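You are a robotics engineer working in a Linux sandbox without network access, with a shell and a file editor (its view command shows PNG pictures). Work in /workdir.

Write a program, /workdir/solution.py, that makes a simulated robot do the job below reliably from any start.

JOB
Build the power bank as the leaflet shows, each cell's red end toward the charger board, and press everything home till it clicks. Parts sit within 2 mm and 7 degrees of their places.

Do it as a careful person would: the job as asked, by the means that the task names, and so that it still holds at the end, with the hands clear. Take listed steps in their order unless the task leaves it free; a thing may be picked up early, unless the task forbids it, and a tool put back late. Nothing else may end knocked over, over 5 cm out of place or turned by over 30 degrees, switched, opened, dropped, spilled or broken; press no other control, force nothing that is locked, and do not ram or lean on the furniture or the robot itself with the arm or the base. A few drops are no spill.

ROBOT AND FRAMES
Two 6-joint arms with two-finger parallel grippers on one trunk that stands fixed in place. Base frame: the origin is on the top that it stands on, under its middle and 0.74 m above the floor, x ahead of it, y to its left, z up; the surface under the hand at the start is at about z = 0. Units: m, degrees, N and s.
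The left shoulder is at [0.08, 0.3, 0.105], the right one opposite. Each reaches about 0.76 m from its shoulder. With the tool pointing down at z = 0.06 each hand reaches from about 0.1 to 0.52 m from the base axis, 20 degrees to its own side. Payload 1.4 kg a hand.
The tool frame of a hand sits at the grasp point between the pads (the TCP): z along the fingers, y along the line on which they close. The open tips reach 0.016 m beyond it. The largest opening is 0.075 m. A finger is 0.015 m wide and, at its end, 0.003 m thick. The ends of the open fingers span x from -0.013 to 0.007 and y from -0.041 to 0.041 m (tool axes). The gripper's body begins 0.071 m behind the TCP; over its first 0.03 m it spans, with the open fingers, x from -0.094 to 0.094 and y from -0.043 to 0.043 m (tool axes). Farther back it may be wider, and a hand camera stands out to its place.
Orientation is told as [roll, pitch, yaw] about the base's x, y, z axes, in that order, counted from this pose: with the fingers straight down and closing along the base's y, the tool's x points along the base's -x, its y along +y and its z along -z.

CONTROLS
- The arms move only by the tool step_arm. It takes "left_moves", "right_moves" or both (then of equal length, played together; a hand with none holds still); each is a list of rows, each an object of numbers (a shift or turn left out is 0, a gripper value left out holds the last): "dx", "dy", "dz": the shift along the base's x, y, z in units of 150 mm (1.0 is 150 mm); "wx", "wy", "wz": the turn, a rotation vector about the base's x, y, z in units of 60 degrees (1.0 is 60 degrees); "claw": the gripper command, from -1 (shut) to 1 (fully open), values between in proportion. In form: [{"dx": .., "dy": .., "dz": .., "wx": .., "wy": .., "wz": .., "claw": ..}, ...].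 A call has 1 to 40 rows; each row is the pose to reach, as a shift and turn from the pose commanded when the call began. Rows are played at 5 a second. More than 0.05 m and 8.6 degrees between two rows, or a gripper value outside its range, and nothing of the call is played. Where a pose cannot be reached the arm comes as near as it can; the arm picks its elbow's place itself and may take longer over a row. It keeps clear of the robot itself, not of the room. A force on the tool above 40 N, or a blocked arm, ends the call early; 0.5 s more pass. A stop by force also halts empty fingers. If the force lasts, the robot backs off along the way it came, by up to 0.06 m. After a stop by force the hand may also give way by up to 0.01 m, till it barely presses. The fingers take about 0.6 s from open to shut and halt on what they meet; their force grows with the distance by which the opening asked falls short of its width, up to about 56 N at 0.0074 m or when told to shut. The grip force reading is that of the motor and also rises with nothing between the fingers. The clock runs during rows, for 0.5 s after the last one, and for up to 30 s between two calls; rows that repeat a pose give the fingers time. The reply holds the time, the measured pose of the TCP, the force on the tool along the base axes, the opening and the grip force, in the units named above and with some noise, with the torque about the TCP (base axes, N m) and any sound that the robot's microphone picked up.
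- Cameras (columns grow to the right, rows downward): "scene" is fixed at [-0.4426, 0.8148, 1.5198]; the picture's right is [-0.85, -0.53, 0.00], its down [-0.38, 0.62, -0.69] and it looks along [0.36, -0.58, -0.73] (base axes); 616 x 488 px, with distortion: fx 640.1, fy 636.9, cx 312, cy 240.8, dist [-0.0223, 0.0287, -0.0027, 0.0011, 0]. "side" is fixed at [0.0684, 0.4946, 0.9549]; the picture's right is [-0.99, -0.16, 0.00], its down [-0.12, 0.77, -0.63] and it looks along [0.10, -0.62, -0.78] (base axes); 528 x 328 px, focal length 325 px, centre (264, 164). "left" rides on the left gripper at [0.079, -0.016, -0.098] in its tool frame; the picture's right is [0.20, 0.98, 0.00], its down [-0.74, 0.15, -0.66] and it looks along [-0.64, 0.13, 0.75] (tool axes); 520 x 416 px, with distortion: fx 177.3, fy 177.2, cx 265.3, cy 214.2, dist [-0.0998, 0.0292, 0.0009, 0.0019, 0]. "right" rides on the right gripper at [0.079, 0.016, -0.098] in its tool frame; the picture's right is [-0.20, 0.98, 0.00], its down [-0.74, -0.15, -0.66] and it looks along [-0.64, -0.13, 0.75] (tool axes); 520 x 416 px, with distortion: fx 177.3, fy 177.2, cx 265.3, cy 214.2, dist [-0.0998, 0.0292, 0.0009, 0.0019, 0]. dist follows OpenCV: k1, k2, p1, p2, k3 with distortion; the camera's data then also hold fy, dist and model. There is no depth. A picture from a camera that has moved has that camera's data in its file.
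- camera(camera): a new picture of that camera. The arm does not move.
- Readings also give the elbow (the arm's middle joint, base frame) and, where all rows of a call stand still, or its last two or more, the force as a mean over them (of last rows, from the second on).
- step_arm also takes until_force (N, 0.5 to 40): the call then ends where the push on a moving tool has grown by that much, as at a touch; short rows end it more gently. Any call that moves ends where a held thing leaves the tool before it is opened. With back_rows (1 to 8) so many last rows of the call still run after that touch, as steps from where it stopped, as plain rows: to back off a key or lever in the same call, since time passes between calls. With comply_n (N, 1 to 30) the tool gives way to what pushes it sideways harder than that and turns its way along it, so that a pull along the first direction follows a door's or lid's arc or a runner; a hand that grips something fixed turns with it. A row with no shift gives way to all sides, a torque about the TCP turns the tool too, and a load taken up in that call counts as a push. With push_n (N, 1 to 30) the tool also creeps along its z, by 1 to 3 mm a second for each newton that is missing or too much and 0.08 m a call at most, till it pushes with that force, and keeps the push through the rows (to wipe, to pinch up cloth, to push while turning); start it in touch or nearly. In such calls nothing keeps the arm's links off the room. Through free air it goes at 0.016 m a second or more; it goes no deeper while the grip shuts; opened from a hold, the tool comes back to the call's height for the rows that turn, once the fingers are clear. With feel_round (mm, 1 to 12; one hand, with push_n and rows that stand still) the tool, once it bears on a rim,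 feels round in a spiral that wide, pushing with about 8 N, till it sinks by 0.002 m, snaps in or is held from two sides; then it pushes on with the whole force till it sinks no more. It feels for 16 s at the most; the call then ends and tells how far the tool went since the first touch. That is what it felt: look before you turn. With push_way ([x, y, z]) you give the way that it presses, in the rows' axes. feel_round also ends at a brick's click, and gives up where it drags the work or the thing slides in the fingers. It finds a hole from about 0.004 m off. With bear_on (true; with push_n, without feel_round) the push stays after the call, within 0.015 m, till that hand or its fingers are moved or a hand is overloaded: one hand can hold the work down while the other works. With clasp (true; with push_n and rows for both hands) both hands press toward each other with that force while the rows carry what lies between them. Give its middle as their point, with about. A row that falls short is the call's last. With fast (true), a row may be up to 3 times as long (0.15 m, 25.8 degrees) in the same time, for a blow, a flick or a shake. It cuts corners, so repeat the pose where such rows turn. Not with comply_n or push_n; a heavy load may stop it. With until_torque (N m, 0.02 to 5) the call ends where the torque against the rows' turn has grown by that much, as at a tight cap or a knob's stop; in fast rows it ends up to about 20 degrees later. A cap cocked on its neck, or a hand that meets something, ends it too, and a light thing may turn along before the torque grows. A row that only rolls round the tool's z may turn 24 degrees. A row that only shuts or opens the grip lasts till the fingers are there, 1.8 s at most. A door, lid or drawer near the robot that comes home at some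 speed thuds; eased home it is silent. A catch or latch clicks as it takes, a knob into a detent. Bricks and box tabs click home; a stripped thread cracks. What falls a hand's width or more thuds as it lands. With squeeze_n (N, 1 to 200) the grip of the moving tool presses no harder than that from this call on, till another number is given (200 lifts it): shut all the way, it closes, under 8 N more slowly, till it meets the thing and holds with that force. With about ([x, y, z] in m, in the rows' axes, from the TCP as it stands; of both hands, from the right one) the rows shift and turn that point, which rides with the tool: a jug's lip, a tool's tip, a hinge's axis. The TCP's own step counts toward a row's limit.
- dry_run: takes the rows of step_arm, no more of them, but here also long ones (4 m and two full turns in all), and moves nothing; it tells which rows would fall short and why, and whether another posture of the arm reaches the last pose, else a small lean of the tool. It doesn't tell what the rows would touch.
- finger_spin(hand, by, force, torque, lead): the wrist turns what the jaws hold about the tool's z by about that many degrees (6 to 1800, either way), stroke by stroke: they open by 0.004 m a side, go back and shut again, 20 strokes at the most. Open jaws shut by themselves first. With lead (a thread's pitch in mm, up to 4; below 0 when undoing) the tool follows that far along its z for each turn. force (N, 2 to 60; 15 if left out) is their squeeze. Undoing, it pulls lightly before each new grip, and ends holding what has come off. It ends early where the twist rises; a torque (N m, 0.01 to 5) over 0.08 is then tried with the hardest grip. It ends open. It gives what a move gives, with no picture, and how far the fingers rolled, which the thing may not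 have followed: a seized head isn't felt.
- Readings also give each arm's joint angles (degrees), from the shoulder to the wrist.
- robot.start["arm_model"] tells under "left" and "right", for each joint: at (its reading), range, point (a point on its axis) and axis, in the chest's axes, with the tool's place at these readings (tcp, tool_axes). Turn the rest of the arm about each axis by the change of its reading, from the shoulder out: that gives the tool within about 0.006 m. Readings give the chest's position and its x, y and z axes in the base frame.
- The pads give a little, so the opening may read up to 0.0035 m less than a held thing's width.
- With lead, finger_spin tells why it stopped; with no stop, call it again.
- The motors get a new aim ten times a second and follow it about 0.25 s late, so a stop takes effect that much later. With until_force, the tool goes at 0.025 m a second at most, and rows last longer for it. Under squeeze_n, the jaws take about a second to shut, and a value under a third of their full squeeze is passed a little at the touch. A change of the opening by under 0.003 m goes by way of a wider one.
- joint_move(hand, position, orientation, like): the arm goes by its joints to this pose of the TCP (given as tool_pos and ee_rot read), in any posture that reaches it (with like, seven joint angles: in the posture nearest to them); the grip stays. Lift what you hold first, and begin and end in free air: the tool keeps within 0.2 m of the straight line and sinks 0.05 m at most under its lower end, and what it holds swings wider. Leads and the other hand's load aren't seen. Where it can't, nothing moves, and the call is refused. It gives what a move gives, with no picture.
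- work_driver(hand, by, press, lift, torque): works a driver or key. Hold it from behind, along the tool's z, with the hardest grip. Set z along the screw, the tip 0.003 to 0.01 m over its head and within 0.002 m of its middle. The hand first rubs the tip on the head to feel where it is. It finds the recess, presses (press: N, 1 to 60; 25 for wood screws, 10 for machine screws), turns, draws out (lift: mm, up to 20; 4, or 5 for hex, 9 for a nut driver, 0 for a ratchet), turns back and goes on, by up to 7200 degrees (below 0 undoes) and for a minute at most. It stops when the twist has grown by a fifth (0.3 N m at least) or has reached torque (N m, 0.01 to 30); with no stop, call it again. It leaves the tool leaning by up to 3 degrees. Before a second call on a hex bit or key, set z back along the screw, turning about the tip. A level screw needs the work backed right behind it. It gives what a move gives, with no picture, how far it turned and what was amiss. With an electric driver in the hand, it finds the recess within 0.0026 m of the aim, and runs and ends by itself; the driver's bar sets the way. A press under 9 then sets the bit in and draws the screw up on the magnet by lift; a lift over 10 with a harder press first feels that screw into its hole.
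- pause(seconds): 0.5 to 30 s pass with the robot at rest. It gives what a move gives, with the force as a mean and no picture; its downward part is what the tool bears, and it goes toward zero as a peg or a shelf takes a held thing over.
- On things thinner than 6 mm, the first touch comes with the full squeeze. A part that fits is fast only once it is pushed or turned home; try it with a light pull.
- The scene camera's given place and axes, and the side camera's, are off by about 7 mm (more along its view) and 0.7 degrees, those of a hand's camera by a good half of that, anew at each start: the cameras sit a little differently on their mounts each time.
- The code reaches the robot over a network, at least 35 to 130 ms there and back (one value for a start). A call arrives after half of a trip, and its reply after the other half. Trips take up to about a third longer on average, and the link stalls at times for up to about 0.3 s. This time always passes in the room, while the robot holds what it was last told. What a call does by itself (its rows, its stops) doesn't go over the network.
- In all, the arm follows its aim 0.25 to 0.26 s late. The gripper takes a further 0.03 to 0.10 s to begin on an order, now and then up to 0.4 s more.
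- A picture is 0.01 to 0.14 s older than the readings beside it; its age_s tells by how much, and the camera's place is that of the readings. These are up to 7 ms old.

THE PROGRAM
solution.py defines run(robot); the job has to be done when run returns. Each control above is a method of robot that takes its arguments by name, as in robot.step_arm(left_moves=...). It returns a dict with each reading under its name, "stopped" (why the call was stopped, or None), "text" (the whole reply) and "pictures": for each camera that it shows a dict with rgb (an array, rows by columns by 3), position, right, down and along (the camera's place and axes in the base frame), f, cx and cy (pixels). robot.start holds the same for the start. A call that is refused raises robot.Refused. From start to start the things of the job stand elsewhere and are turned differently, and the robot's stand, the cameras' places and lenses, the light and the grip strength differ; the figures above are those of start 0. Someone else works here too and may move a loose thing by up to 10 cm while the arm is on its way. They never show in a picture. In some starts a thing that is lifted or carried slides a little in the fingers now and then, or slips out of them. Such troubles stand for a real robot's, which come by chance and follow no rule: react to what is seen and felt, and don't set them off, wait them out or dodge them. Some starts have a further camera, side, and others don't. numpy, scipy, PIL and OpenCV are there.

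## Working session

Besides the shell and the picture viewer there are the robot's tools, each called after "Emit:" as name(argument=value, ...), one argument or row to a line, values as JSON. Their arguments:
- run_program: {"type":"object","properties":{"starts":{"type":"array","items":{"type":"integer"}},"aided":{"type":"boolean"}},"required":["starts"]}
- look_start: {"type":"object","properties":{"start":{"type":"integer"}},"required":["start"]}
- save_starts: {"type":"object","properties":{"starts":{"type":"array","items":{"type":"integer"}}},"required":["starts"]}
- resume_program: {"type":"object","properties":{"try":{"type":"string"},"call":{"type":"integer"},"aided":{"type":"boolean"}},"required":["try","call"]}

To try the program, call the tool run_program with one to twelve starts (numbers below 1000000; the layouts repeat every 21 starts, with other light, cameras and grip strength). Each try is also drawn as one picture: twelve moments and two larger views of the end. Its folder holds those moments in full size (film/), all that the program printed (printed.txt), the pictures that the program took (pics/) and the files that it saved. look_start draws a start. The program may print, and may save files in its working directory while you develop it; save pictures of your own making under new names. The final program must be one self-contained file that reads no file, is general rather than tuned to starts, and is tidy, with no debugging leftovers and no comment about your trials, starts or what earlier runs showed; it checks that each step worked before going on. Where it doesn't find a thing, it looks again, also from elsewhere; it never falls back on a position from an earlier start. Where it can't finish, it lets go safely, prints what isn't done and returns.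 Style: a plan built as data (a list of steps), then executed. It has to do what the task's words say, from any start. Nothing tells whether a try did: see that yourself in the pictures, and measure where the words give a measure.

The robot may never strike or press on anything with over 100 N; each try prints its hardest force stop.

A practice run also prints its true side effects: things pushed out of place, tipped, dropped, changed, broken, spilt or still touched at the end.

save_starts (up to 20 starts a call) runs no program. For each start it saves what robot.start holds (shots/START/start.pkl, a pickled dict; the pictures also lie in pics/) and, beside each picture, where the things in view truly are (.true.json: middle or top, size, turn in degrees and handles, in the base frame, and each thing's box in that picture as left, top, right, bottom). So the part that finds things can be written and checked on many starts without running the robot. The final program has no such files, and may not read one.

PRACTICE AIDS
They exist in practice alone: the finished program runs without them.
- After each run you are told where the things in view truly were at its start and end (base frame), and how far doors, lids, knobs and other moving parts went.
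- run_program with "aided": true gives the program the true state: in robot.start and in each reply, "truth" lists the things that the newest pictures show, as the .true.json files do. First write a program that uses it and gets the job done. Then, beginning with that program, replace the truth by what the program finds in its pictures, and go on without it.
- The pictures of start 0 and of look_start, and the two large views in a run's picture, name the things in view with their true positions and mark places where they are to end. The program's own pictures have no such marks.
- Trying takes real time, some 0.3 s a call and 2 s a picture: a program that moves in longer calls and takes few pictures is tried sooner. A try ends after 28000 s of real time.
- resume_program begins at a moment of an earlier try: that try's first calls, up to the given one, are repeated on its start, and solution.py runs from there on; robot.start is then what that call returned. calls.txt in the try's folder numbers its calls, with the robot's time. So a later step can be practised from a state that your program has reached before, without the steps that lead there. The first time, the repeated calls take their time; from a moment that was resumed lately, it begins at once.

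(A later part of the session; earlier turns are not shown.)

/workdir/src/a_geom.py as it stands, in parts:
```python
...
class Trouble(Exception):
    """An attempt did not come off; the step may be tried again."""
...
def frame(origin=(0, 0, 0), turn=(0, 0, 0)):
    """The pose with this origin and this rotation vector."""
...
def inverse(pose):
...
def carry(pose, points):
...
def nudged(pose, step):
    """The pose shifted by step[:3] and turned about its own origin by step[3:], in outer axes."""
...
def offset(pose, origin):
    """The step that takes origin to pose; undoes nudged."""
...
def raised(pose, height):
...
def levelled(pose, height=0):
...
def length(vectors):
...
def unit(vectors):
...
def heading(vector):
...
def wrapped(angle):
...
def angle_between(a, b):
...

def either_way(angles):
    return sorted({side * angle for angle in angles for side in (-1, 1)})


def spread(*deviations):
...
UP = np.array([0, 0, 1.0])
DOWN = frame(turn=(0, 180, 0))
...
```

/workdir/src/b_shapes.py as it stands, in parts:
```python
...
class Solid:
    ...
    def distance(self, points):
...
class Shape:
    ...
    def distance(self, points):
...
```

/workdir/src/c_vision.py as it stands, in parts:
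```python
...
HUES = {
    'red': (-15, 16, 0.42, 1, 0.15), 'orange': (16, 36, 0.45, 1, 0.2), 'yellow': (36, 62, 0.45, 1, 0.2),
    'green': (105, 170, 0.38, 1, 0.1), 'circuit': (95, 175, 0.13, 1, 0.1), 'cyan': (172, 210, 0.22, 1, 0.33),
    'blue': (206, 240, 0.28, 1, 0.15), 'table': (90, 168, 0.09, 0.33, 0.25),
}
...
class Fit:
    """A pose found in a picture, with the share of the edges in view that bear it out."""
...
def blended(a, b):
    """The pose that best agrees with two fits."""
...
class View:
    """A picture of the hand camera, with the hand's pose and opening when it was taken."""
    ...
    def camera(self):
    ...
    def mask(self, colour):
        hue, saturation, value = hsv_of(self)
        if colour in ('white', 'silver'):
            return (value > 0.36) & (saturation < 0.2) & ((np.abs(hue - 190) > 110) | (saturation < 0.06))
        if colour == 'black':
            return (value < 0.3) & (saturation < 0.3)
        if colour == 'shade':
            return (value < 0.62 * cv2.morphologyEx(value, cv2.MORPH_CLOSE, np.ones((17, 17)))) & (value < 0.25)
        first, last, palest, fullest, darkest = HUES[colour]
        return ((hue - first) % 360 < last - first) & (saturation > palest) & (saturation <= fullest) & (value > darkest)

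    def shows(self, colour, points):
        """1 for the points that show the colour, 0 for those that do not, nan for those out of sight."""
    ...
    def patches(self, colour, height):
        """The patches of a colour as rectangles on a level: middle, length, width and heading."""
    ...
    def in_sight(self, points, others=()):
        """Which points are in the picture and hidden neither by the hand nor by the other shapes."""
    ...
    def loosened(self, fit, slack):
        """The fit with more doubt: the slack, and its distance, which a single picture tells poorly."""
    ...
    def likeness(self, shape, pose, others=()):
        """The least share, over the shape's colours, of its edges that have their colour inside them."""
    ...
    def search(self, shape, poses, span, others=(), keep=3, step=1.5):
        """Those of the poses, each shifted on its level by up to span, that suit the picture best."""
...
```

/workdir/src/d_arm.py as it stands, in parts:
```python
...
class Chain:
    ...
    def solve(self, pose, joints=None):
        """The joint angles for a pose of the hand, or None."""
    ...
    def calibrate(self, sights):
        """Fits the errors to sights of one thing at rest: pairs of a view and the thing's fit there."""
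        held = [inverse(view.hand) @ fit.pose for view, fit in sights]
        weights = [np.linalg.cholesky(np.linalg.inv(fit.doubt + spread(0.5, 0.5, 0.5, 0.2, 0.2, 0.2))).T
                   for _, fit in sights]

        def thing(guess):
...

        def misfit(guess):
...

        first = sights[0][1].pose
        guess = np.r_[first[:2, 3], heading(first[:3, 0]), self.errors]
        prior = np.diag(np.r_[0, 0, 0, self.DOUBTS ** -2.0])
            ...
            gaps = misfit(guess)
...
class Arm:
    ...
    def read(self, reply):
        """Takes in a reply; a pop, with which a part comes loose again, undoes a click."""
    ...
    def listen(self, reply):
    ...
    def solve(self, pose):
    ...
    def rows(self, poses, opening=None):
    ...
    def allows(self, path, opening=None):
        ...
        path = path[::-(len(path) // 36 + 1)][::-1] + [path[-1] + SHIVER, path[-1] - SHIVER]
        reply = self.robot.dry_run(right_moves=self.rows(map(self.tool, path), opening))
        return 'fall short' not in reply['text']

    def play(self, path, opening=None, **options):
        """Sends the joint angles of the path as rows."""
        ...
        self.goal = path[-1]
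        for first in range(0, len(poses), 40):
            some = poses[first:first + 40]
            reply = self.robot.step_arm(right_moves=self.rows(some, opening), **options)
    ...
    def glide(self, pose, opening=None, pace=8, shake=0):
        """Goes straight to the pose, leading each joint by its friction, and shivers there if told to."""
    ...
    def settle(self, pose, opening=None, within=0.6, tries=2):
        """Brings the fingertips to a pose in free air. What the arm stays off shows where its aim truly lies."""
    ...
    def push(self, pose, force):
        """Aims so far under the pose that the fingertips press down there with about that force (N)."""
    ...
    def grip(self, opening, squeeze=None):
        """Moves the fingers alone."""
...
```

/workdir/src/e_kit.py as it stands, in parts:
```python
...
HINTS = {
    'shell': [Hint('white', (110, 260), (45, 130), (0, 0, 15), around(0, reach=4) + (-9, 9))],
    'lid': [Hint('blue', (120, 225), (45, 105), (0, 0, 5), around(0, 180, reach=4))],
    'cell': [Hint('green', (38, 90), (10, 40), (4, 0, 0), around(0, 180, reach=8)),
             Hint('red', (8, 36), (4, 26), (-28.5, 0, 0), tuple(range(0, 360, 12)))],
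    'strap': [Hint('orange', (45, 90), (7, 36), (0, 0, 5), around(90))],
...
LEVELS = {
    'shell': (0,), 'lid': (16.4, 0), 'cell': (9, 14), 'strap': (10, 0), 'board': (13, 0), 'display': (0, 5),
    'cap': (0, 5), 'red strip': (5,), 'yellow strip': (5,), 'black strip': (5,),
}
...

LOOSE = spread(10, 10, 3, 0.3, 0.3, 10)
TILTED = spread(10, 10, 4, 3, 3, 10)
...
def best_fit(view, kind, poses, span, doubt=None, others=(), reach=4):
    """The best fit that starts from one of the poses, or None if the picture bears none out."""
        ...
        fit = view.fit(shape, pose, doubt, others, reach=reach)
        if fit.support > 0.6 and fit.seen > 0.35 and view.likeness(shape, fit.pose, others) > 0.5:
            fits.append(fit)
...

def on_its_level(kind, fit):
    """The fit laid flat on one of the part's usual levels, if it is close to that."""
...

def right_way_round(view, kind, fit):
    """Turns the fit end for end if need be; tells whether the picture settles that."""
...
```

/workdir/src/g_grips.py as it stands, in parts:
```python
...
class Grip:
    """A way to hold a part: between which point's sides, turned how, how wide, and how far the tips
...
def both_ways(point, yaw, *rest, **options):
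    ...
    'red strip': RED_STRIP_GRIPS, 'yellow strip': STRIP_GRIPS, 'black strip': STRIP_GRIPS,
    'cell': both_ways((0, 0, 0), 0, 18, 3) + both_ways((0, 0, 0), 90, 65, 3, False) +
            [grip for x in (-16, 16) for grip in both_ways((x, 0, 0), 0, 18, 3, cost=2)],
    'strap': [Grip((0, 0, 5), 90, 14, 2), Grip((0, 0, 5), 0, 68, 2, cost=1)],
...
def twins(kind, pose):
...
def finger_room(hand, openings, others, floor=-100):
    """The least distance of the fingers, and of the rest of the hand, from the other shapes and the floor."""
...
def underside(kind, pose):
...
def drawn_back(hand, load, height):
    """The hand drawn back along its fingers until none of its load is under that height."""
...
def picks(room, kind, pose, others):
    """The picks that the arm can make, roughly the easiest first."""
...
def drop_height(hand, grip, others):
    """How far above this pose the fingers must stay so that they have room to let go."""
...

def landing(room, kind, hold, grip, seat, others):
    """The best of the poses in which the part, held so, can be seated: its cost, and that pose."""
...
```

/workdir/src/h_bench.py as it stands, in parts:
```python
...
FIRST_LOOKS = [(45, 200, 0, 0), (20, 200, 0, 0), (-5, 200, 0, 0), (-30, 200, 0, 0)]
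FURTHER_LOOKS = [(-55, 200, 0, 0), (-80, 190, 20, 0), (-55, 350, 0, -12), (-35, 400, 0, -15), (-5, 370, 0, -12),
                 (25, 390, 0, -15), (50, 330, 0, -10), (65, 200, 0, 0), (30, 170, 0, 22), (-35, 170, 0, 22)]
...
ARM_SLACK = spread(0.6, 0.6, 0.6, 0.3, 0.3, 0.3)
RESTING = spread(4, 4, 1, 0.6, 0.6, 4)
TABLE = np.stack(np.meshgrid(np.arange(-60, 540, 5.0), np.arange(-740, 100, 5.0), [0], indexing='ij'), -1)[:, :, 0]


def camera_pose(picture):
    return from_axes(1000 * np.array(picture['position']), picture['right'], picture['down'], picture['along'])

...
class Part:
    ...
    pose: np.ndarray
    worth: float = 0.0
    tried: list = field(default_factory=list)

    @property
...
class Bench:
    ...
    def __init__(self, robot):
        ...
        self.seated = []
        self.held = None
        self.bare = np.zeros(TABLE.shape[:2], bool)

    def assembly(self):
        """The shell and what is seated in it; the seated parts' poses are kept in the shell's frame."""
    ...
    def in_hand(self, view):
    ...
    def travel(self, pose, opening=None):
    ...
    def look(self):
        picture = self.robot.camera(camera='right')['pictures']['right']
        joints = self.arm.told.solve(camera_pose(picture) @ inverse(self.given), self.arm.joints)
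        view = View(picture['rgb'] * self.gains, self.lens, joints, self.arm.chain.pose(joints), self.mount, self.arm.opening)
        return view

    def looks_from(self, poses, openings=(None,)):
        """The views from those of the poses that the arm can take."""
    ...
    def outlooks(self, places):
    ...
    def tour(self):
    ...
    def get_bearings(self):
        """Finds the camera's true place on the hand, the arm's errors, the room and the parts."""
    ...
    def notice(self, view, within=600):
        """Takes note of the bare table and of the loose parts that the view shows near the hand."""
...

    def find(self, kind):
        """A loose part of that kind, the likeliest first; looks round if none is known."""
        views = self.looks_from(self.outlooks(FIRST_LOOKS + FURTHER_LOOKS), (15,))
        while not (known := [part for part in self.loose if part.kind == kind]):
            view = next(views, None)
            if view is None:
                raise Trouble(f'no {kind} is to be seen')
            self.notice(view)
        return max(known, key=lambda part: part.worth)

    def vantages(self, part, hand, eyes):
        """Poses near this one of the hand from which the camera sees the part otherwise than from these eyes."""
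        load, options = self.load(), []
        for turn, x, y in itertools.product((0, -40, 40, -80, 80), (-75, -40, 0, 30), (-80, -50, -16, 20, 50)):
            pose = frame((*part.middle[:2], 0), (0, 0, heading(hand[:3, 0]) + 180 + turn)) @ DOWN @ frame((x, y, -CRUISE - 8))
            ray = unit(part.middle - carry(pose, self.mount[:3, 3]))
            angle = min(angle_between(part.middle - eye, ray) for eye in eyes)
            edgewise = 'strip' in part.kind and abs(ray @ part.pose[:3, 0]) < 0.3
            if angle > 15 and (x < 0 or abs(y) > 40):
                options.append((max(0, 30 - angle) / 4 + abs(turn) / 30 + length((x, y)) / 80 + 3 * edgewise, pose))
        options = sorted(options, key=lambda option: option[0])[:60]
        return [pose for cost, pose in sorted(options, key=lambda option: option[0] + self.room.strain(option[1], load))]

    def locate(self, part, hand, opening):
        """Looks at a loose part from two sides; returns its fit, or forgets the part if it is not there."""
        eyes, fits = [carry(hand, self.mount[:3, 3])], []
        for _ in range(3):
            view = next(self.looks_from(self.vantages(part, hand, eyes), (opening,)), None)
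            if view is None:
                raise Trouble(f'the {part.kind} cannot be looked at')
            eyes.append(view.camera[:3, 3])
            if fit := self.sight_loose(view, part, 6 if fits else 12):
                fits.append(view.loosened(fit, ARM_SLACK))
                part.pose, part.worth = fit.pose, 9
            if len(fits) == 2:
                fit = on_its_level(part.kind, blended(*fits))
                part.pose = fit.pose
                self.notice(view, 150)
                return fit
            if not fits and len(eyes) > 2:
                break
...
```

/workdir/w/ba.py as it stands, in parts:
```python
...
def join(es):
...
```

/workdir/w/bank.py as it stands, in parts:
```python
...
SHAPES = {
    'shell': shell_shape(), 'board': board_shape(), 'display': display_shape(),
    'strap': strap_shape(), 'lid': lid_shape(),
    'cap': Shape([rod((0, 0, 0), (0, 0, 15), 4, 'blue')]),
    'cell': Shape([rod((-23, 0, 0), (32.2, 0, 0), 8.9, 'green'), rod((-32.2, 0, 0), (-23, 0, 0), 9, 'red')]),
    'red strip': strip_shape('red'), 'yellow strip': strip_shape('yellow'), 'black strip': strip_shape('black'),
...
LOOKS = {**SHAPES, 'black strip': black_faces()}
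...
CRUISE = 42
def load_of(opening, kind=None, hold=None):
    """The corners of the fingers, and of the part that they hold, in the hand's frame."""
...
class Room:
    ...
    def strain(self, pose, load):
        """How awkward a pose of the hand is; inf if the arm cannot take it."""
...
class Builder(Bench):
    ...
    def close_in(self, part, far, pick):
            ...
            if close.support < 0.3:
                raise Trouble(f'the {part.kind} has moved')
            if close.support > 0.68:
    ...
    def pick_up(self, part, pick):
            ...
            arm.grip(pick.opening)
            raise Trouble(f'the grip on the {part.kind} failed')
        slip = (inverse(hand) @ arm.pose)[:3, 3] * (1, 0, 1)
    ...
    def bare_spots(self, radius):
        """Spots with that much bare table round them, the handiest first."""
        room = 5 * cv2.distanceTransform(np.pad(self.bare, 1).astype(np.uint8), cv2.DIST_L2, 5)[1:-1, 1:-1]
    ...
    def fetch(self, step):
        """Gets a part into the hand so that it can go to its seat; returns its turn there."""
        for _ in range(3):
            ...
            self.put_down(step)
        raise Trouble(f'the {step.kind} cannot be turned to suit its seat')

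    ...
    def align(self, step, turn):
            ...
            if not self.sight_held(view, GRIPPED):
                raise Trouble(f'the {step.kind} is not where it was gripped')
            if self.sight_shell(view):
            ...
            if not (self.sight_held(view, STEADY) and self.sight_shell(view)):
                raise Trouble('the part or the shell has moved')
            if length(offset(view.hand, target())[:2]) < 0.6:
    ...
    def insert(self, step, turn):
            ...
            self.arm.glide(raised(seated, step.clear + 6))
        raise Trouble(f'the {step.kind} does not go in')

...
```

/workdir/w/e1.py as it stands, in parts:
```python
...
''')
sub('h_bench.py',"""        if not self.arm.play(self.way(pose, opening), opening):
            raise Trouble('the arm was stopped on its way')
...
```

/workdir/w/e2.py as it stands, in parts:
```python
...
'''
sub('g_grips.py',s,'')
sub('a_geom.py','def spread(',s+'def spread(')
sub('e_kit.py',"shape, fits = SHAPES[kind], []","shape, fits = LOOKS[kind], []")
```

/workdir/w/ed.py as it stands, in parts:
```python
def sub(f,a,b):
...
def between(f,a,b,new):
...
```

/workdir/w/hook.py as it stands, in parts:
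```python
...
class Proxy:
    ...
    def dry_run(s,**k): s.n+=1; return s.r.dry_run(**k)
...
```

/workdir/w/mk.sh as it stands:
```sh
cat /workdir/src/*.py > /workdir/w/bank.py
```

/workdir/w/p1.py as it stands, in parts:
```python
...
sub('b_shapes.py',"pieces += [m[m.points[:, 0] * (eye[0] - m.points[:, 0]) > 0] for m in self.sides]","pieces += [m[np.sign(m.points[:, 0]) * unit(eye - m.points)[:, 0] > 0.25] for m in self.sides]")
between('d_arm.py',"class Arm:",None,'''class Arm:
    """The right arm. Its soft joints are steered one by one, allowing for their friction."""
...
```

View /workdir/w/a.png

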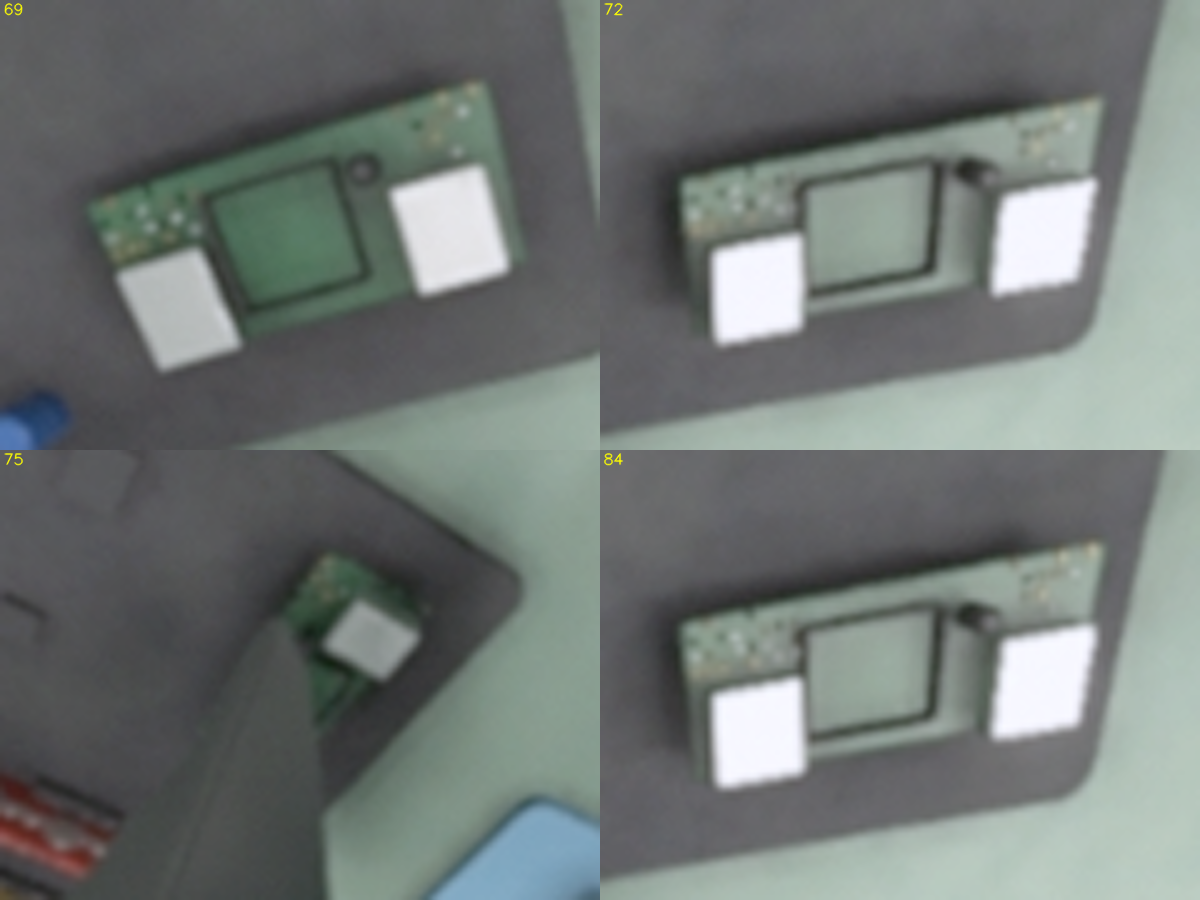

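```bash
cd /workdir/w; cat > p2.py <<'E'
from ed import *
sub('d_arm.py',"""        reply = self.robot.dry_run(right_moves=self.rows(map(self.tool, path), opening))
""","""        reply = self.robot.dry_run(right_moves=self.rows(map(self.tool, path), opening))
        self.listen(reply)
""")
between('e_kit.py',"def on_its_level","def right_way_round",'''def table_round(view, kind, pose):
    """The share of the ground round a part's foot that is bare table."""
    corners = carry(pose, SHAPES[kind].corners)
    ring = corners + 4 * unit((corners - corners.mean(0)) * (1, 1, 0))
    ring[:, 2] = corners[:, 2].min()
    shown = view.shows('table', ring)[view.in_sight(ring, [(SHAPES[kind], pose)])]
    return shown.mean() if len(shown) else 0.5


def on_its_level(kind, fit, bare):
    """The fit laid flat on one of the part's usual levels, if it is close to that; bare tells table from tray."""
    levels = sorted(LEVELS[kind])
    levels, reach = (levels[:1], 7) if bare > 0.6 else (levels[-1:], 4.5) if bare < 0.2 else (levels, 2.5)
    level = min(levels, key=lambda height: abs(height + 0.7 - fit.pose[2, 3])) + 0.7
    if abs(level - fit.pose[2, 3]) > reach or abs(fit.pose[2, 0]) > 0.1:
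        return fit
    return blended(fit, Fit(levelled(fit.pose, level), spread(99, 99, 0.3, 0.2, 0.2, 99), fit.support, fit.seen))


''')
sub('e_kit.py',"if fit.support > 0.6 and fit.seen > 0.35 and view.likeness(shape, fit.pose, others) > 0.5:",
"if fit.support > LEAST_SUPPORT.get(kind, 0.6) and fit.seen > 0.35 and view.likeness(shape, fit.pose, others) > 0.5:")
sub('e_kit.py',"LOOSE = spread(10","LEAST_SUPPORT = {'black strip': 0.82}\nLOOSE = spread(10")
between('g_grips.py',"def landing",None,'''def landing(room, kind, hold, grip, goal, others):
    """The best of the turns with which the part, held so, can be let go at the goal: its cost, and that turn."""
    load = load_of(grip.width, kind, hold)
    options = [(room.strain(goal @ turn @ hold, load), turn) for turn in twins(kind, np.eye(4)) if grip.fits]
    options = [(strain + drop_height(goal @ turn @ hold, grip, others) / 2, turn) for strain, turn in
               sorted(options, key=lambda option: option[0])[:6]
               if strain < np.inf and room.strain(drawn_back(goal @ turn @ hold, load, CRUISE), load) < np.inf]
    return min(options, key=lambda option: option[0], default=(np.inf, None))


''')
sub('g_grips.py',"""    'cell': both_ways((0, 0, 0), 0, 18, 3) + both_ways((0, 0, 0), 90, 65, 3, False) +
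            [grip for x in (-16, 16) for grip in both_ways((x, 0, 0), 0, 18, 3, cost=2)],""",
"""    'cell': both_ways((0, 0, 0), 0, 18, 2.5) + both_ways((0, 0, 0), 90, 65, 3, False) +
            [grip for x in (-16, 16) for grip in both_ways((x, 0, 0), 0, 18, 2.5, cost=3)] +
            [grip for x in (-24, 24) for grip in both_ways((x, 0, 0), 0, 18, 0, False, 5)],""")
sub('h_bench.py',"""        picture = self.robot.camera(camera='right')['pictures']['right']
""","""        reply = self.robot.camera(camera='right')
        self.arm.listen(reply)
        picture = reply['pictures']['right']
""")
sub('h_bench.py',"""        view = View(picture['rgb'] * self.gains, self.lens, joints, self.arm.chain.pose(joints), self.mount, self.arm.opening)
        return view
""","""        return View(picture['rgb'] * self.gains, self.lens, joints, self.arm.chain.pose(joints), self.mount, self.arm.opening)
""")
sub('h_bench.py',"""    worth: float = 0.0
""","""    worth: float = 0.0
    askew: bool = False
""")
sub('h_bench.py',"RESTING = spread(4, 4, 1, 0.6, 0.6, 4)\n","""RESTING = spread(4, 4, 1, 0.6, 0.6, 4)
ASKEW = spread(6, 6, 5, 12, 12, 10)
GRIPPED = spread(0.5, 0.3, 0.6, 0.7, 1, 0.7)
STEADY = spread(0.2, 0.2, 0.25, 0.4, 0.5, 0.4)
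SLIPPED = spread(0.8, 0.3, 4, 1, 8, 1)
""")
between('h_bench.py',"    def find(self, kind):",None,'''    def find(self, kind):
        """A loose part of that kind: one that lies askew, else the likeliest. Looks round if none is known."""
        views = self.looks_from(self.outlooks(FIRST_LOOKS + FURTHER_LOOKS), (15,))
        while not (known := [part for part in self.loose if part.kind == kind]):
            view = next(views, None)
            if view is None:
                raise Trouble(f'no {kind} is to be seen')
            self.notice(view)
        return max(known, key=lambda part: (part.askew, part.worth))

    def vantages(self, part, eyes):
        """Poses of the hand from which the camera shows the part whole, and otherwise than from these eyes."""
        load, now, options = load_of(75), self.arm.pose, []
        bearing = heading(part.middle - self.arm.chain.foot)
        for yaw, pitch, x, y in itertools.product(range(-90, 91, 30), (0, -20, 20), (-30, 15, 55, 95), (-105, -50, 16, 80, 135)):
            pose = frame(part.middle, (0, 0, bearing + yaw)) @ frame(turn=(0, pitch, 0)) @ DOWN @ frame((-x, -y, -30))
            pose = drawn_back(pose, load, CRUISE + 8)
            ray = part.middle - carry(pose, self.mount[:3, 3])
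            apart = min((angle_between(part.middle - eye, ray) for eye in eyes), default=90)
            edgewise = max(0, 0.57 - abs(unit(ray) @ part.pose[:3, 0])) * ('strip' in part.kind)
            options.append((max(0, 40 - apart) / 4 + length(ray) / 25 + 25 * edgewise + abs(pitch) / 20 +
                            abs(wrapped(heading(pose[:3, 0]) - heading(now[:3, 0]))) / 60, pose))

        def rated(cost, pose):
            shown = View(None, self.lens, None, pose, self.mount, 75).in_sight(carry(part.pose, SHAPES[part.kind].corners))
            return (cost + 12 * (1 - shown.mean()) + self.room.strain(pose, load) if shown.mean() > 0.6 else np.inf), pose

        options = itertools.starmap(rated, sorted(options, key=first))
        return [pose for _, pose in sorted(itertools.islice(filter(lambda o: o[0] < np.inf, options), 16), key=first)]

    def locate(self, part):
        """Looks at a loose part from two sides; returns its fit, or forgets the part if it is not there."""
        eyes, fits, bare, view = [], [], [], None
        while len(fits) < 2 and len(eyes) < 3 + 2 * len(fits):
            if not (views := list(itertools.islice(self.looks_from(self.vantages(part, eyes), (75,)), 1))):
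                break
            view, = views
            eyes.append(view.camera[:3, 3])
            if fit := self.sight_loose(view, part, 6 if fits else 12):
                fits.append(view.loosened(fit, ARM_SLACK))
                bare.append(table_round(view, part.kind, fit.pose))
                part.pose, part.worth = fit.pose, 9
        if fits:
            fit = functools.reduce(blended, fits)
            fit = fit if part.askew else on_its_level(part.kind, fit, np.mean(bare))
            part.pose = fit.pose
        else:
            self.loose.remove(part)
        if view:
            self.notice(view, 150 if fits else 600)
        return fit if fits else None

    def sight_loose(self, view, part, span):
        """A fit of a loose part near where it is thought to be, or None."""
        steps = [(0, 0, 0, 0, 0, turn) for turn in (-span / 2, 0, span / 2)]
        if part.askew and span > 6:
            steps += [(0, 0, height, *tilt, 0) for height in (3, 7) for tilt in ((0, 0), (15, 0), (-15, 0), (0, 15), (0, -15))]
        poses = [part.pose @ frame(step[:3], step[3:]) for step in steps]
        return best_fit(view, part.kind, poses, span, ASKEW if part.askew else None, self.assembly())

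    def sight_shell(self, view):
        """Updates the shell's pose from the view; tells whether it shows the shell."""
        others = self.assembly()[1:] + self.in_hand(view)
        level = levelled(self.shell, self.shell[2, 3])
        fit = view.fit(SHAPES['shell'], level, RESTING, others, self.shell)
        for turns, span in (((-3, 0, 3), 8), (range(-12, 13, 3), 25)):
            if fit.support < 0.88:
                found = best_fit(view, 'shell', [level @ frame(turn=(0, 0, turn)) for turn in turns], span, RESTING, others)
                fit = max(filter(None, (fit, found)), key=merit)
        shown = fit.seen > 0.25 and fit.support > (0.68 if length(offset(fit.pose, self.shell)) < 3 else 0.8)
        if shown:
            self.shell = fit.pose
        return shown

    def find_shell(self):
        """Looks for the shell round where it was, and then all over the table."""
        hint, = HINTS['shell']
        for view in self.looks_from(self.tour()[::2] + self.outlooks(FIRST_LOOKS + FURTHER_LOOKS)):
            old = self.shell
            guesses = [frame((*middle[:2], 0), (0, 0, angle + 180 * (abs(wrapped(angle - heading(old[:3, 0]))) > 90)))
                       for middle, long, short, angle in view.patches(hint.colour, hint.anchor[2])
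                       if hint.long[0] < long < hint.long[1] and hint.short[0] < short < hint.short[1]]
            for self.shell in [old] + guesses:
                if self.sight_shell(view):
                    return
            self.shell = old
        raise Trouble('the shell is nowhere to be seen')

    def sight_held(self, view, doubt, others=()):
        """Updates the held part's pose in the hand from the view; tells whether it shows the part.

        A part that is not where it was has slid down or swung between the pads.
        """
        shape, pose = SHAPES[self.held.kind], view.hand @ self.held.pose
        axes = np.kron(np.eye(2), view.hand[:3, :3])
        axes[:3, 3:] = np.radians(np.cross(axes[3:, 3:].T, pose[:3, 3] - view.hand[:3, 3])).T
        fit = view.fit(shape, pose, axes @ doubt @ axes.T, others)
        if fit.support < 0.9 or length(offset(fit.pose, pose)[:3]) > 1.5:
            starts = [raised(view.hand @ frame(turn=(0, swing, 0)) @ self.held.pose, -drop)
                      for swing in range(-24, 25, 6) for drop in range(-4, 11, 2)]
            slipped = max((view.fit(shape, pose, axes @ SLIPPED @ axes.T, others, start, 3)
                           for start in view.search(shape, starts, 0.5, others)), key=merit, default=fit)
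            if slipped.support > fit.support + 0.12 or (slipped.support >= fit.support and length(offset(fit.pose, pose)[:3]) > 1.5):
                fit = slipped
        if fit.support > 0.45:
            self.held.pose = inverse(view.hand) @ fit.pose
        return fit.support > 0.45


''')
sub('a_geom.py',"def either_way","def first(items):\n    return items[0]\n\n\ndef either_way")
sub('d_arm.py',"        first = sights[0][1].pose\n        guess = np.r_[first[:2, 3], heading(first[:3, 0]), self.errors]","        start = sights[0][1].pose\n        guess = np.r_[start[:2, 3], heading(start[:3, 0]), self.errors]")
import re,glob
for f in glob.glob('/workdir/src/*.py'):
    s=open(f).read(); s=re.sub(r'key=lambda (\w+): \1\[0\]([,)])',r'key=first\2',s); open(f,'w').write(s)
sub('d_arm.py',"""        for first in range(0, len(poses), 40):
            some = poses[first:first + 40]""","""        for done in range(0, len(poses), 40):
            some = poses[done:done + 40]""")
sub('c_vision.py',"""        first, last, palest, fullest, darkest = HUES[colour]
        return ((hue - first) % 360 < last - first)""","""        low, high, palest, fullest, darkest = HUES[colour]
        return ((hue - low) % 360 < high - low)""")
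E
python p2.py
cat > ../src/i_work.py <<'E'
# ---------------------------------------------------------------- the work

SQUEEZE = 15
RESTAGING = 16


@dataclass
class Step:
    """A part to put in.

    place: its seat in the shell's frame.
    stages: the poses, counted from the seat, through which it goes in; the first is clear of everything.
    presses: the points of it to press on, each with these forces (N) in turn.
    clicks: whether it clicks when it is home.
    peeps: how far aside to hold it for a look at the shell.
    """
    name: str
    kind: str
    place: tuple
    stages: list
    presses: list
    forces: tuple
    clicks: bool = True
    peeps: tuple = (0,)


class Builder(Bench):
    """Fetches the parts, puts them in and presses them home."""

    def seat(self, step):
        return self.shell @ frame(step.place)

    def landing(self, step, hold, grip):
        return landing(self.room, step.kind, hold, grip, self.seat(step) @ step.stages[-1], self.assembly())

    def options(self, part, step):
        """Picks of the part, the easiest first, each with whether it lets the part go straight to its seat."""
        options, landings = [], {}
        for pick in itertools.islice(picks(self.room, part.kind, part.pose, self.others(part)), 32):
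            key = pick.hold.tobytes()
            if key not in landings:
                landings[key] = self.landing(step, pick.hold, pick.grip)[0]
            failures = sum(np.allclose(pick.reach, reach) for reach in part.tried)
            options.append((pick.cost + 3 * failures + min(landings[key], RESTAGING), pick, landings[key] < np.inf))
        return [option[1:] for option in sorted(options, key=first)]

    def choose(self, step):
        """Finds a part for the step and looks at it closely; returns that part, its fit, and how to pick it."""
        for _ in range(8):
            part = self.find(step.kind)
            if fit := self.locate(part):
                for pick, _ in self.options(part, step)[:12]:
                    with contextlib.suppress(Unreachable):
                        self.way(part.pose @ pick.reach, pick.opening)
                        part.tried.append(pick.reach)
                        return part, fit, pick
                part.worth = 0.01
        raise Trouble(f'no {step.kind} was found that can be reached')

    def close_in(self, part, far, pick):
        """Brings the open fingers to just over the part, and sights it from there."""
        def near():
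            top = carry(part.pose, SHAPES[part.kind].corners)[:, 2].max()
            return drawn_back(part.pose @ pick.reach, load_of(pick.opening), top + 7)

        self.travel(near() @ frame((0, 0, -12)), pick.opening)
        for _ in range(3):
            self.arm.settle(near(), within=1.2)
            view = self.look()
            doubt = far.doubt + ARM_SLACK * (1, 1, 0.1, 0, 0, 1)
            close = view.fit(LOOKS[part.kind], far.pose, doubt, self.assembly(), reach=3)
            if close.seen > 0.3 and close.support < 0.3:
                raise Trouble(f'the {part.kind} has moved')
            if close.support > 0.68:
                part.pose = close.pose
            if length((inverse(view.hand) @ near())[:2, 3]) < 1.8:
                break

    def gripping(self, grip):
        return max(1.5, grip.width - 4.5) < self.arm.opening

    def pick_up(self, part, pick):
        arm, hand, roomy = self.arm, part.pose @ pick.reach, pick.opening > pick.grip.width + 7
        arm.glide(hand, pace=6, shake=0.6 * roomy)
        if roomy and length(offset(arm.pose, hand)[:3]) > 1.8:
            arm.glide(hand, shake=1)
        if pick.grip.width < 6:
            arm.grip(pick.grip.width + 1.3, SQUEEZE)
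        arm.grip(0, SQUEEZE)
        if not self.gripping(pick.grip) or arm.opening > pick.grip.width + 2 + 10 * abs(pick.reach[2, 1]):
            arm.grip(pick.opening)
            raise Trouble(f'the grip on the {part.kind} failed')
        slip = (inverse(hand) @ arm.pose)[:3, 3] * (1, 0, 1)
        self.loose.remove(part)
        self.held, self.grip = Part(part.kind, inverse(pick.hold @ frame(slip))), pick.grip
        arm.glide(raised(hand, 12))

    def bare_spots(self, radius):
        """Spots with that much bare table round them, the handiest first."""
        room = 5 * cv2.distanceTransform(np.pad(self.bare, 1).astype(np.uint8), cv2.DIST_L2, 5)[1:-1, 1:-1]
        for part in self.loose:
            room = np.minimum(room, SHAPES[part.kind].distance(carry(inverse(part.pose), TABLE + (0, 0, part.middle[2]))))
        room = np.minimum(room, SHAPES['shell'].distance(carry(inverse(self.shell), TABLE)))
        cost = np.abs(length(TABLE - self.arm.chain.foot) - 250) / 60 + 2 * np.maximum(radius + 10 - room, 0) / 10
        cost[(room < radius) | (TABLE[..., 1] > -20)] = np.inf
        while np.isfinite(cost.min()):
            spot = TABLE[np.unravel_index(cost.argmin(), cost.shape)]
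            cost[length(TABLE - spot) < 25] = np.inf
            yield spot

    def footprint_is_bare(self, kind, pose):
        corners = carry(pose, SHAPES[kind].corners)[:, :2]
        outline = cv2.convexHull(np.rint((corners - TABLE[0, 0, :2])[:, ::-1] / 5).astype(np.int32))
        under = cv2.dilate(cv2.fillConvexPoly(np.zeros(self.bare.shape, np.uint8), outline, 1), np.ones((5, 5)))
        return self.bare[under > 0].all()

    def resting_places(self, step):
        """Poses on the bare table for the held part, from which it can go straight to its seat."""
        kind, hold, load = self.held.kind, inverse(self.held.pose), self.load()
        narrow = np.ptp(SHAPES[kind].corners, axis=0)[:2].min() / 2
        for spot in itertools.islice(self.bare_spots(narrow + 12), 25):
            for turn in (90, -90, 65, -65, 115, -115, 0, 180, 35, -35, 145, -145):
                pose = frame(spot, (0, 0, heading(spot - self.arm.chain.foot) + turn))
                pose = raised(pose, 0.7 - underside(kind, pose))
                if (self.footprint_is_bare(kind, pose) and self.room.strain(pose @ hold, load) < 4 and
                        self.room.strain(drawn_back(pose @ hold, load, CRUISE), load) < 4 and
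                        finger_room(pose @ hold, (min(self.grip.width + 10, 75),), self.others()) > 2 and
                        any(straight for _, straight in self.options(Part(kind, pose), step)[:1])):
                    yield pose
                    break

    def put_down(self, step):
        """Lays the held part on the table."""
        kind = self.held.kind
        for pose in itertools.islice(self.resting_places(step), 8):
            with contextlib.suppress(Unreachable):
                self.way(pose @ inverse(self.held.pose), self.grip.width + 10)
                self.travel(raised(pose @ inverse(self.held.pose), CRUISE))
                view = self.look()
                self.sight_held(view, GRIPPED)
                under = carry(pose, SHAPES[kind].corners) * (1, 1, 0)
                shown = view.shows('table', under[view.in_sight(under, self.in_hand(view))])
                if not len(shown) or shown.mean() > 0.8:
                    hand = pose @ inverse(self.held.pose)
                    hand = raised(hand, max(0, 0.5 - finger_room(hand, (self.grip.width,), [], 0)))
                    self.arm.glide(hand)
                    self.loose.append(Part(kind, pose, 20))
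                    return self.let_go(hand, 10)
        raise Trouble(f'there is no room to lay the {kind} down')

    def fetch(self, step):
        """Gets a part into the hand so that it can go to its seat; returns its turn there."""
        for _ in range(3):
            if not self.held:
                part, far, pick = self.choose(step)
                self.close_in(part, far, pick)
                self.pick_up(part, pick)
            cost, turn = self.landing(step, inverse(self.held.pose), self.grip)
            if cost < np.inf:
                return turn
            self.put_down(step)
        raise Trouble(f'the {step.kind} cannot be turned to suit its seat')

    def hand_at(self, step, stage, turn):
        """The hand's pose for a stage of the step, as low as the fingers have room to go."""
        hand = self.seat(step) @ stage @ turn @ inverse(self.held.pose)
        return raised(hand, min(22, drop_height(hand, self.grip, self.assembly())))

    def peep(self, step, turn, aside):
        """Carries the part over the shell, and sights both; returns the shell's pose."""
        for _ in range(3):
            hand = self.hand_at(step, frame((0, aside, 0)) @ step.stages[0], turn)
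            self.travel(raised(hand, max(0, CRUISE - 2 - carry(hand, self.load())[:, 2].min())))
            view = self.look()
            if not self.sight_held(view, GRIPPED):
                raise Trouble(f'the {step.kind} is not where it was gripped')
            if self.sight_shell(view):
                return self.shell
            self.find_shell()
        raise Trouble('the shell is not seen from over the seat')

    def align(self, step, turn):
        """Brings the held part to just over its seat."""
        poses = [self.peep(step, turn, aside) for aside in step.peeps]
        if length(offset(poses[0], poses[-1])) > 5:
            raise Trouble('the shell has moved')
        self.shell = nudged(poses[0], offset(poses[-1], poses[0]) / 2)
        for _ in range(5):
            self.arm.settle(self.hand_at(step, step.stages[0], turn), within=0.5)
            view = self.look()
            if not self.sight_held(view, STEADY) or not (any(step.peeps) or self.sight_shell(view)):
                raise Trouble(f'the {step.kind} or the shell has moved')
            if length(offset(view.hand, self.hand_at(step, step.stages[0], turn))[:2]) < 0.6:
                break

    def lower(self, hand):
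        """Moves the held part on in short stretches, shaking it in; tells whether it got there."""
        start = self.arm.chain.pose(self.arm.goal)
        way = offset(hand, start)
        for share in np.linspace(0, 1, int(length(way[:3]) / 8) + 2)[1:]:
            pose = nudged(start, share * way)
            for shake in (0.6, 1):
                self.arm.glide(pose, pace=4, shake=shake)
                if self.arm.pose[2, 3] - pose[2, 3] < 3:
                    break
            else:
                return False
        return True

    def kept_in_grip(self):
        """Whether the held part has stayed put between the pads, as far as a picture tells."""
        before = self.held.pose
        self.sight_held(self.look(), STEADY, self.assembly())
        change = offset(self.held.pose, before)
        return length(change[:3]) < 2.5 and length(change[3:]) < 6

    def let_go(self, hand, slack):
        self.arm.grip(self.grip.width + slack)
        self.held = None
        self.arm.glide(drawn_back(hand, self.load(), 36))

    def insert(self, step, turn):
        self.align(step, turn)
        hands = [self.hand_at(step, stage, turn) for stage in step.stages[1:]]
        clicks = self.arm.clicks
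        if not (all(map(self.lower, hands)) and self.kept_in_grip()) and self.arm.clicks <= clicks:
            raise Trouble(f'the {step.kind} does not go in')
        self.placed = True
        self.let_go(hands[-1], self.grip.slack)

    def pressing_pose(self, step, point):
        now, load = self.arm.pose, load_of(0)
        hands = [self.seat(step) @ Grip(point, yaw, 0, -2).hold(pitch) for yaw in range(0, 360, 90) for pitch in either_way((0, 12, 24))]
        return min(hands, key=lambda hand: self.room.strain(hand, load) + length(offset(hand, now)[3:]) / 60 +
                   angle_between(hand[:3, 2], -UP) / 6 + 9 * (finger_room(hand, (0,), self.assembly()) < 0.3))

    def press(self, step, point, clicks):
        """Presses on a point of the part with the shut fingertips, harder each time, until it clicks.

        Tells whether the fingertips met the part at the height that it has on its seat.
        """
        arm, hand, load = self.arm, self.pressing_pose(step, point), load_of(0)
        near = drawn_back(hand, load, max(hand[2, 3] + 8, 26))
        if length(offset(near, arm.pose)[3:]) > 30:
            self.travel(drawn_back(hand, load, CRUISE), 0)
        arm.settle(near, 0, within=1)
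        arm.glide(hand, pace=4)
        level = True
        for force in step.forces:
            if arm.clicks > clicks or not level:
                break
            arm.push(hand, force)
            level = -4.5 < arm.pose[2, 3] - hand[2, 3] < 3.5
        arm.play([arm.solve(hand)])
        arm.glide(drawn_back(hand, load, 36))
        return level

    def fasten(self, step, clicks):
        """Presses the placed part home; tells whether it is there."""
        for point in step.presses:
            if self.arm.clicks > clicks:
                break
            self.sight_shell(self.look())
            if not self.press(step, point, clicks):
                break
            if not step.clicks:
                return True
        return self.arm.clicks > clicks

    def examine(self, step):
        """Looks at a part that did not go home. Unless it lies well, it counts as loose again."""
        self.find_shell()
        part = Part(step.kind, self.seat(step), 20, askew=True)
        self.loose.append(part)
        if self.locate(part):
            error = offset(part.pose, self.seat(step))
            if length(error[:2]) < 1.8 and error[2] < 3 and angle_between(part.pose[:3, 0], self.shell[:3, 0]) < 6:
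                return self.loose.remove(part)
        self.placed = False

    def recover(self):
        """After a mishap: takes note of a lost part, rises clear, and finds the arm's aim again."""
        arm = self.arm
        if self.held and not self.gripping(self.grip):
            self.loose.append(Part(self.held.kind, levelled(arm.pose @ self.held.pose, min(LEVELS[self.held.kind])), 20))
            self.held = None
        with contextlib.suppress(Trouble):
            if not self.held and arm.opening > 1.5:
                arm.grip(arm.opening + 3)
            arm.settle(drawn_back(arm.pose, self.load(), CRUISE), within=1, tries=4)

    def do(self, step):
        """Carries a step out, trying again after each mishap."""
        self.placed, clicks = False, self.arm.clicks
        for _ in range(8):
            try:
                if not self.placed:
                    turn = self.fetch(step)
                    clicks = self.arm.clicks
                    self.insert(step, turn)
                if self.fasten(step, clicks):
                    return self.seated.append(Part(step.kind, frame(step.place)))
                self.examine(step)
            except Trouble as trouble:
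                print(f'{step.name}: {trouble}')
                self.recover()
        raise Trouble(f'the {step.name} could not be put in')

    def stand_clear(self, step):
        """Lays down what the hand still holds, and lifts the hand away."""
        if self.held:
            with contextlib.suppress(Trouble):
                self.put_down(step)
        with contextlib.suppress(Trouble):
            next(self.looks_from([raised(pose, 30) for pose in self.outlooks(FIRST_LOOKS)]), None)


E
cat > ../src/j_plan.py <<'E'
# ---------------------------------------------------------------- the plan

GENTLY = (3, 5, 6.5, 8, 9.5, 11, 13, 15, 18)
FIRMLY = (4, 8, 12, 16, 20, 24)


def straight_down(height):
    return [frame((0, 0, height)), frame()]


def one_end_first(way):
    """A cell has little room between the strips: one end dips in and slides up to its strip, then the rest follows."""
    return [frame((way * x, 0, z), (0, way * 8, 0)) for x, z in ((-3, 24.5), (-3, 14.5), (2, 14.5), (2, 5))]


def make_plan():
    """The leaflet's steps, in its order."""
    plan = [Step('charger board', 'board', (-73.7, 0, 8.4), straight_down(20), [(0, 3, 1.6)], FIRMLY),
            Step('button cap', 'cap', (-68.3, -11.3, 12.7), [frame((0, 0, 9)), frame((0, 0, 0.8))], [(0, 0, 15)], GENTLY),
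            Step('display', 'display', (-73.6, 3, 9.6), straight_down(19), [(0, 0, 15.2)], GENTLY)]
    plan += [Step(kind, kind, (x, 0, 3.9), straight_down(24), [(0, 12, 17)], (4, 8, 12), clicks=False)
             for kind, x in (('red strip', -56), ('yellow strip', 14), ('black strip', 84))]
    plan += [Step(f'{lane} cell of the {row} row', 'cell', (x, y, 12.9), one_end_first(way), [(0, 0, 9)], FIRMLY)
             for row, x, way in (('first', -21, -1), ('second', 49, 1))
             for lane, y in (('middle', 0), ('right', -22.05), ('left', 22.05))]
    plan += [Step(f'{row} strap', 'strap', (x, 0, 17.7), straight_down(10), [(0, 0, 6)], FIRMLY)
             for row, x in (('first', -21), ('second', 49))]
    return plan + [Step('lid', 'lid', (0, 0, 21), straight_down(9), [(0, 0, 5.4), (-50, 0, 5.4), (60, 0, 5.4)], FIRMLY,
                        peeps=(45, -45))]


def run(robot):
    builder, plan = Builder(robot), make_plan()
    try:
        builder.get_bearings()
        while plan:
            builder.do(plan[0])
            print(f'{plan.pop(0).name}: in place')
    except (Trouble, robot.Refused) as trouble:
        print(f'Stopped: {trouble}. Not done: {", ".join(step.name for step in plan)}.')
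    builder.stand_clear(plan[0] if plan else None)
E
cd ..; sed -i 's/^        self.held = None\n        self.bare/XX/' src/h_bench.py; python - <<'E'
import sys; sys.path.insert(0,'/workdir/w')
from ed import *
sub('h_bench.py',"        self.held = None\n        self.bare","        self.held = self.grip = None\n        self.placed = False\n        self.bare")
E
sh w/mk.sh; cd w; python -c "import bank; print(len(bank.make_plan()))"
```

```text
15
```

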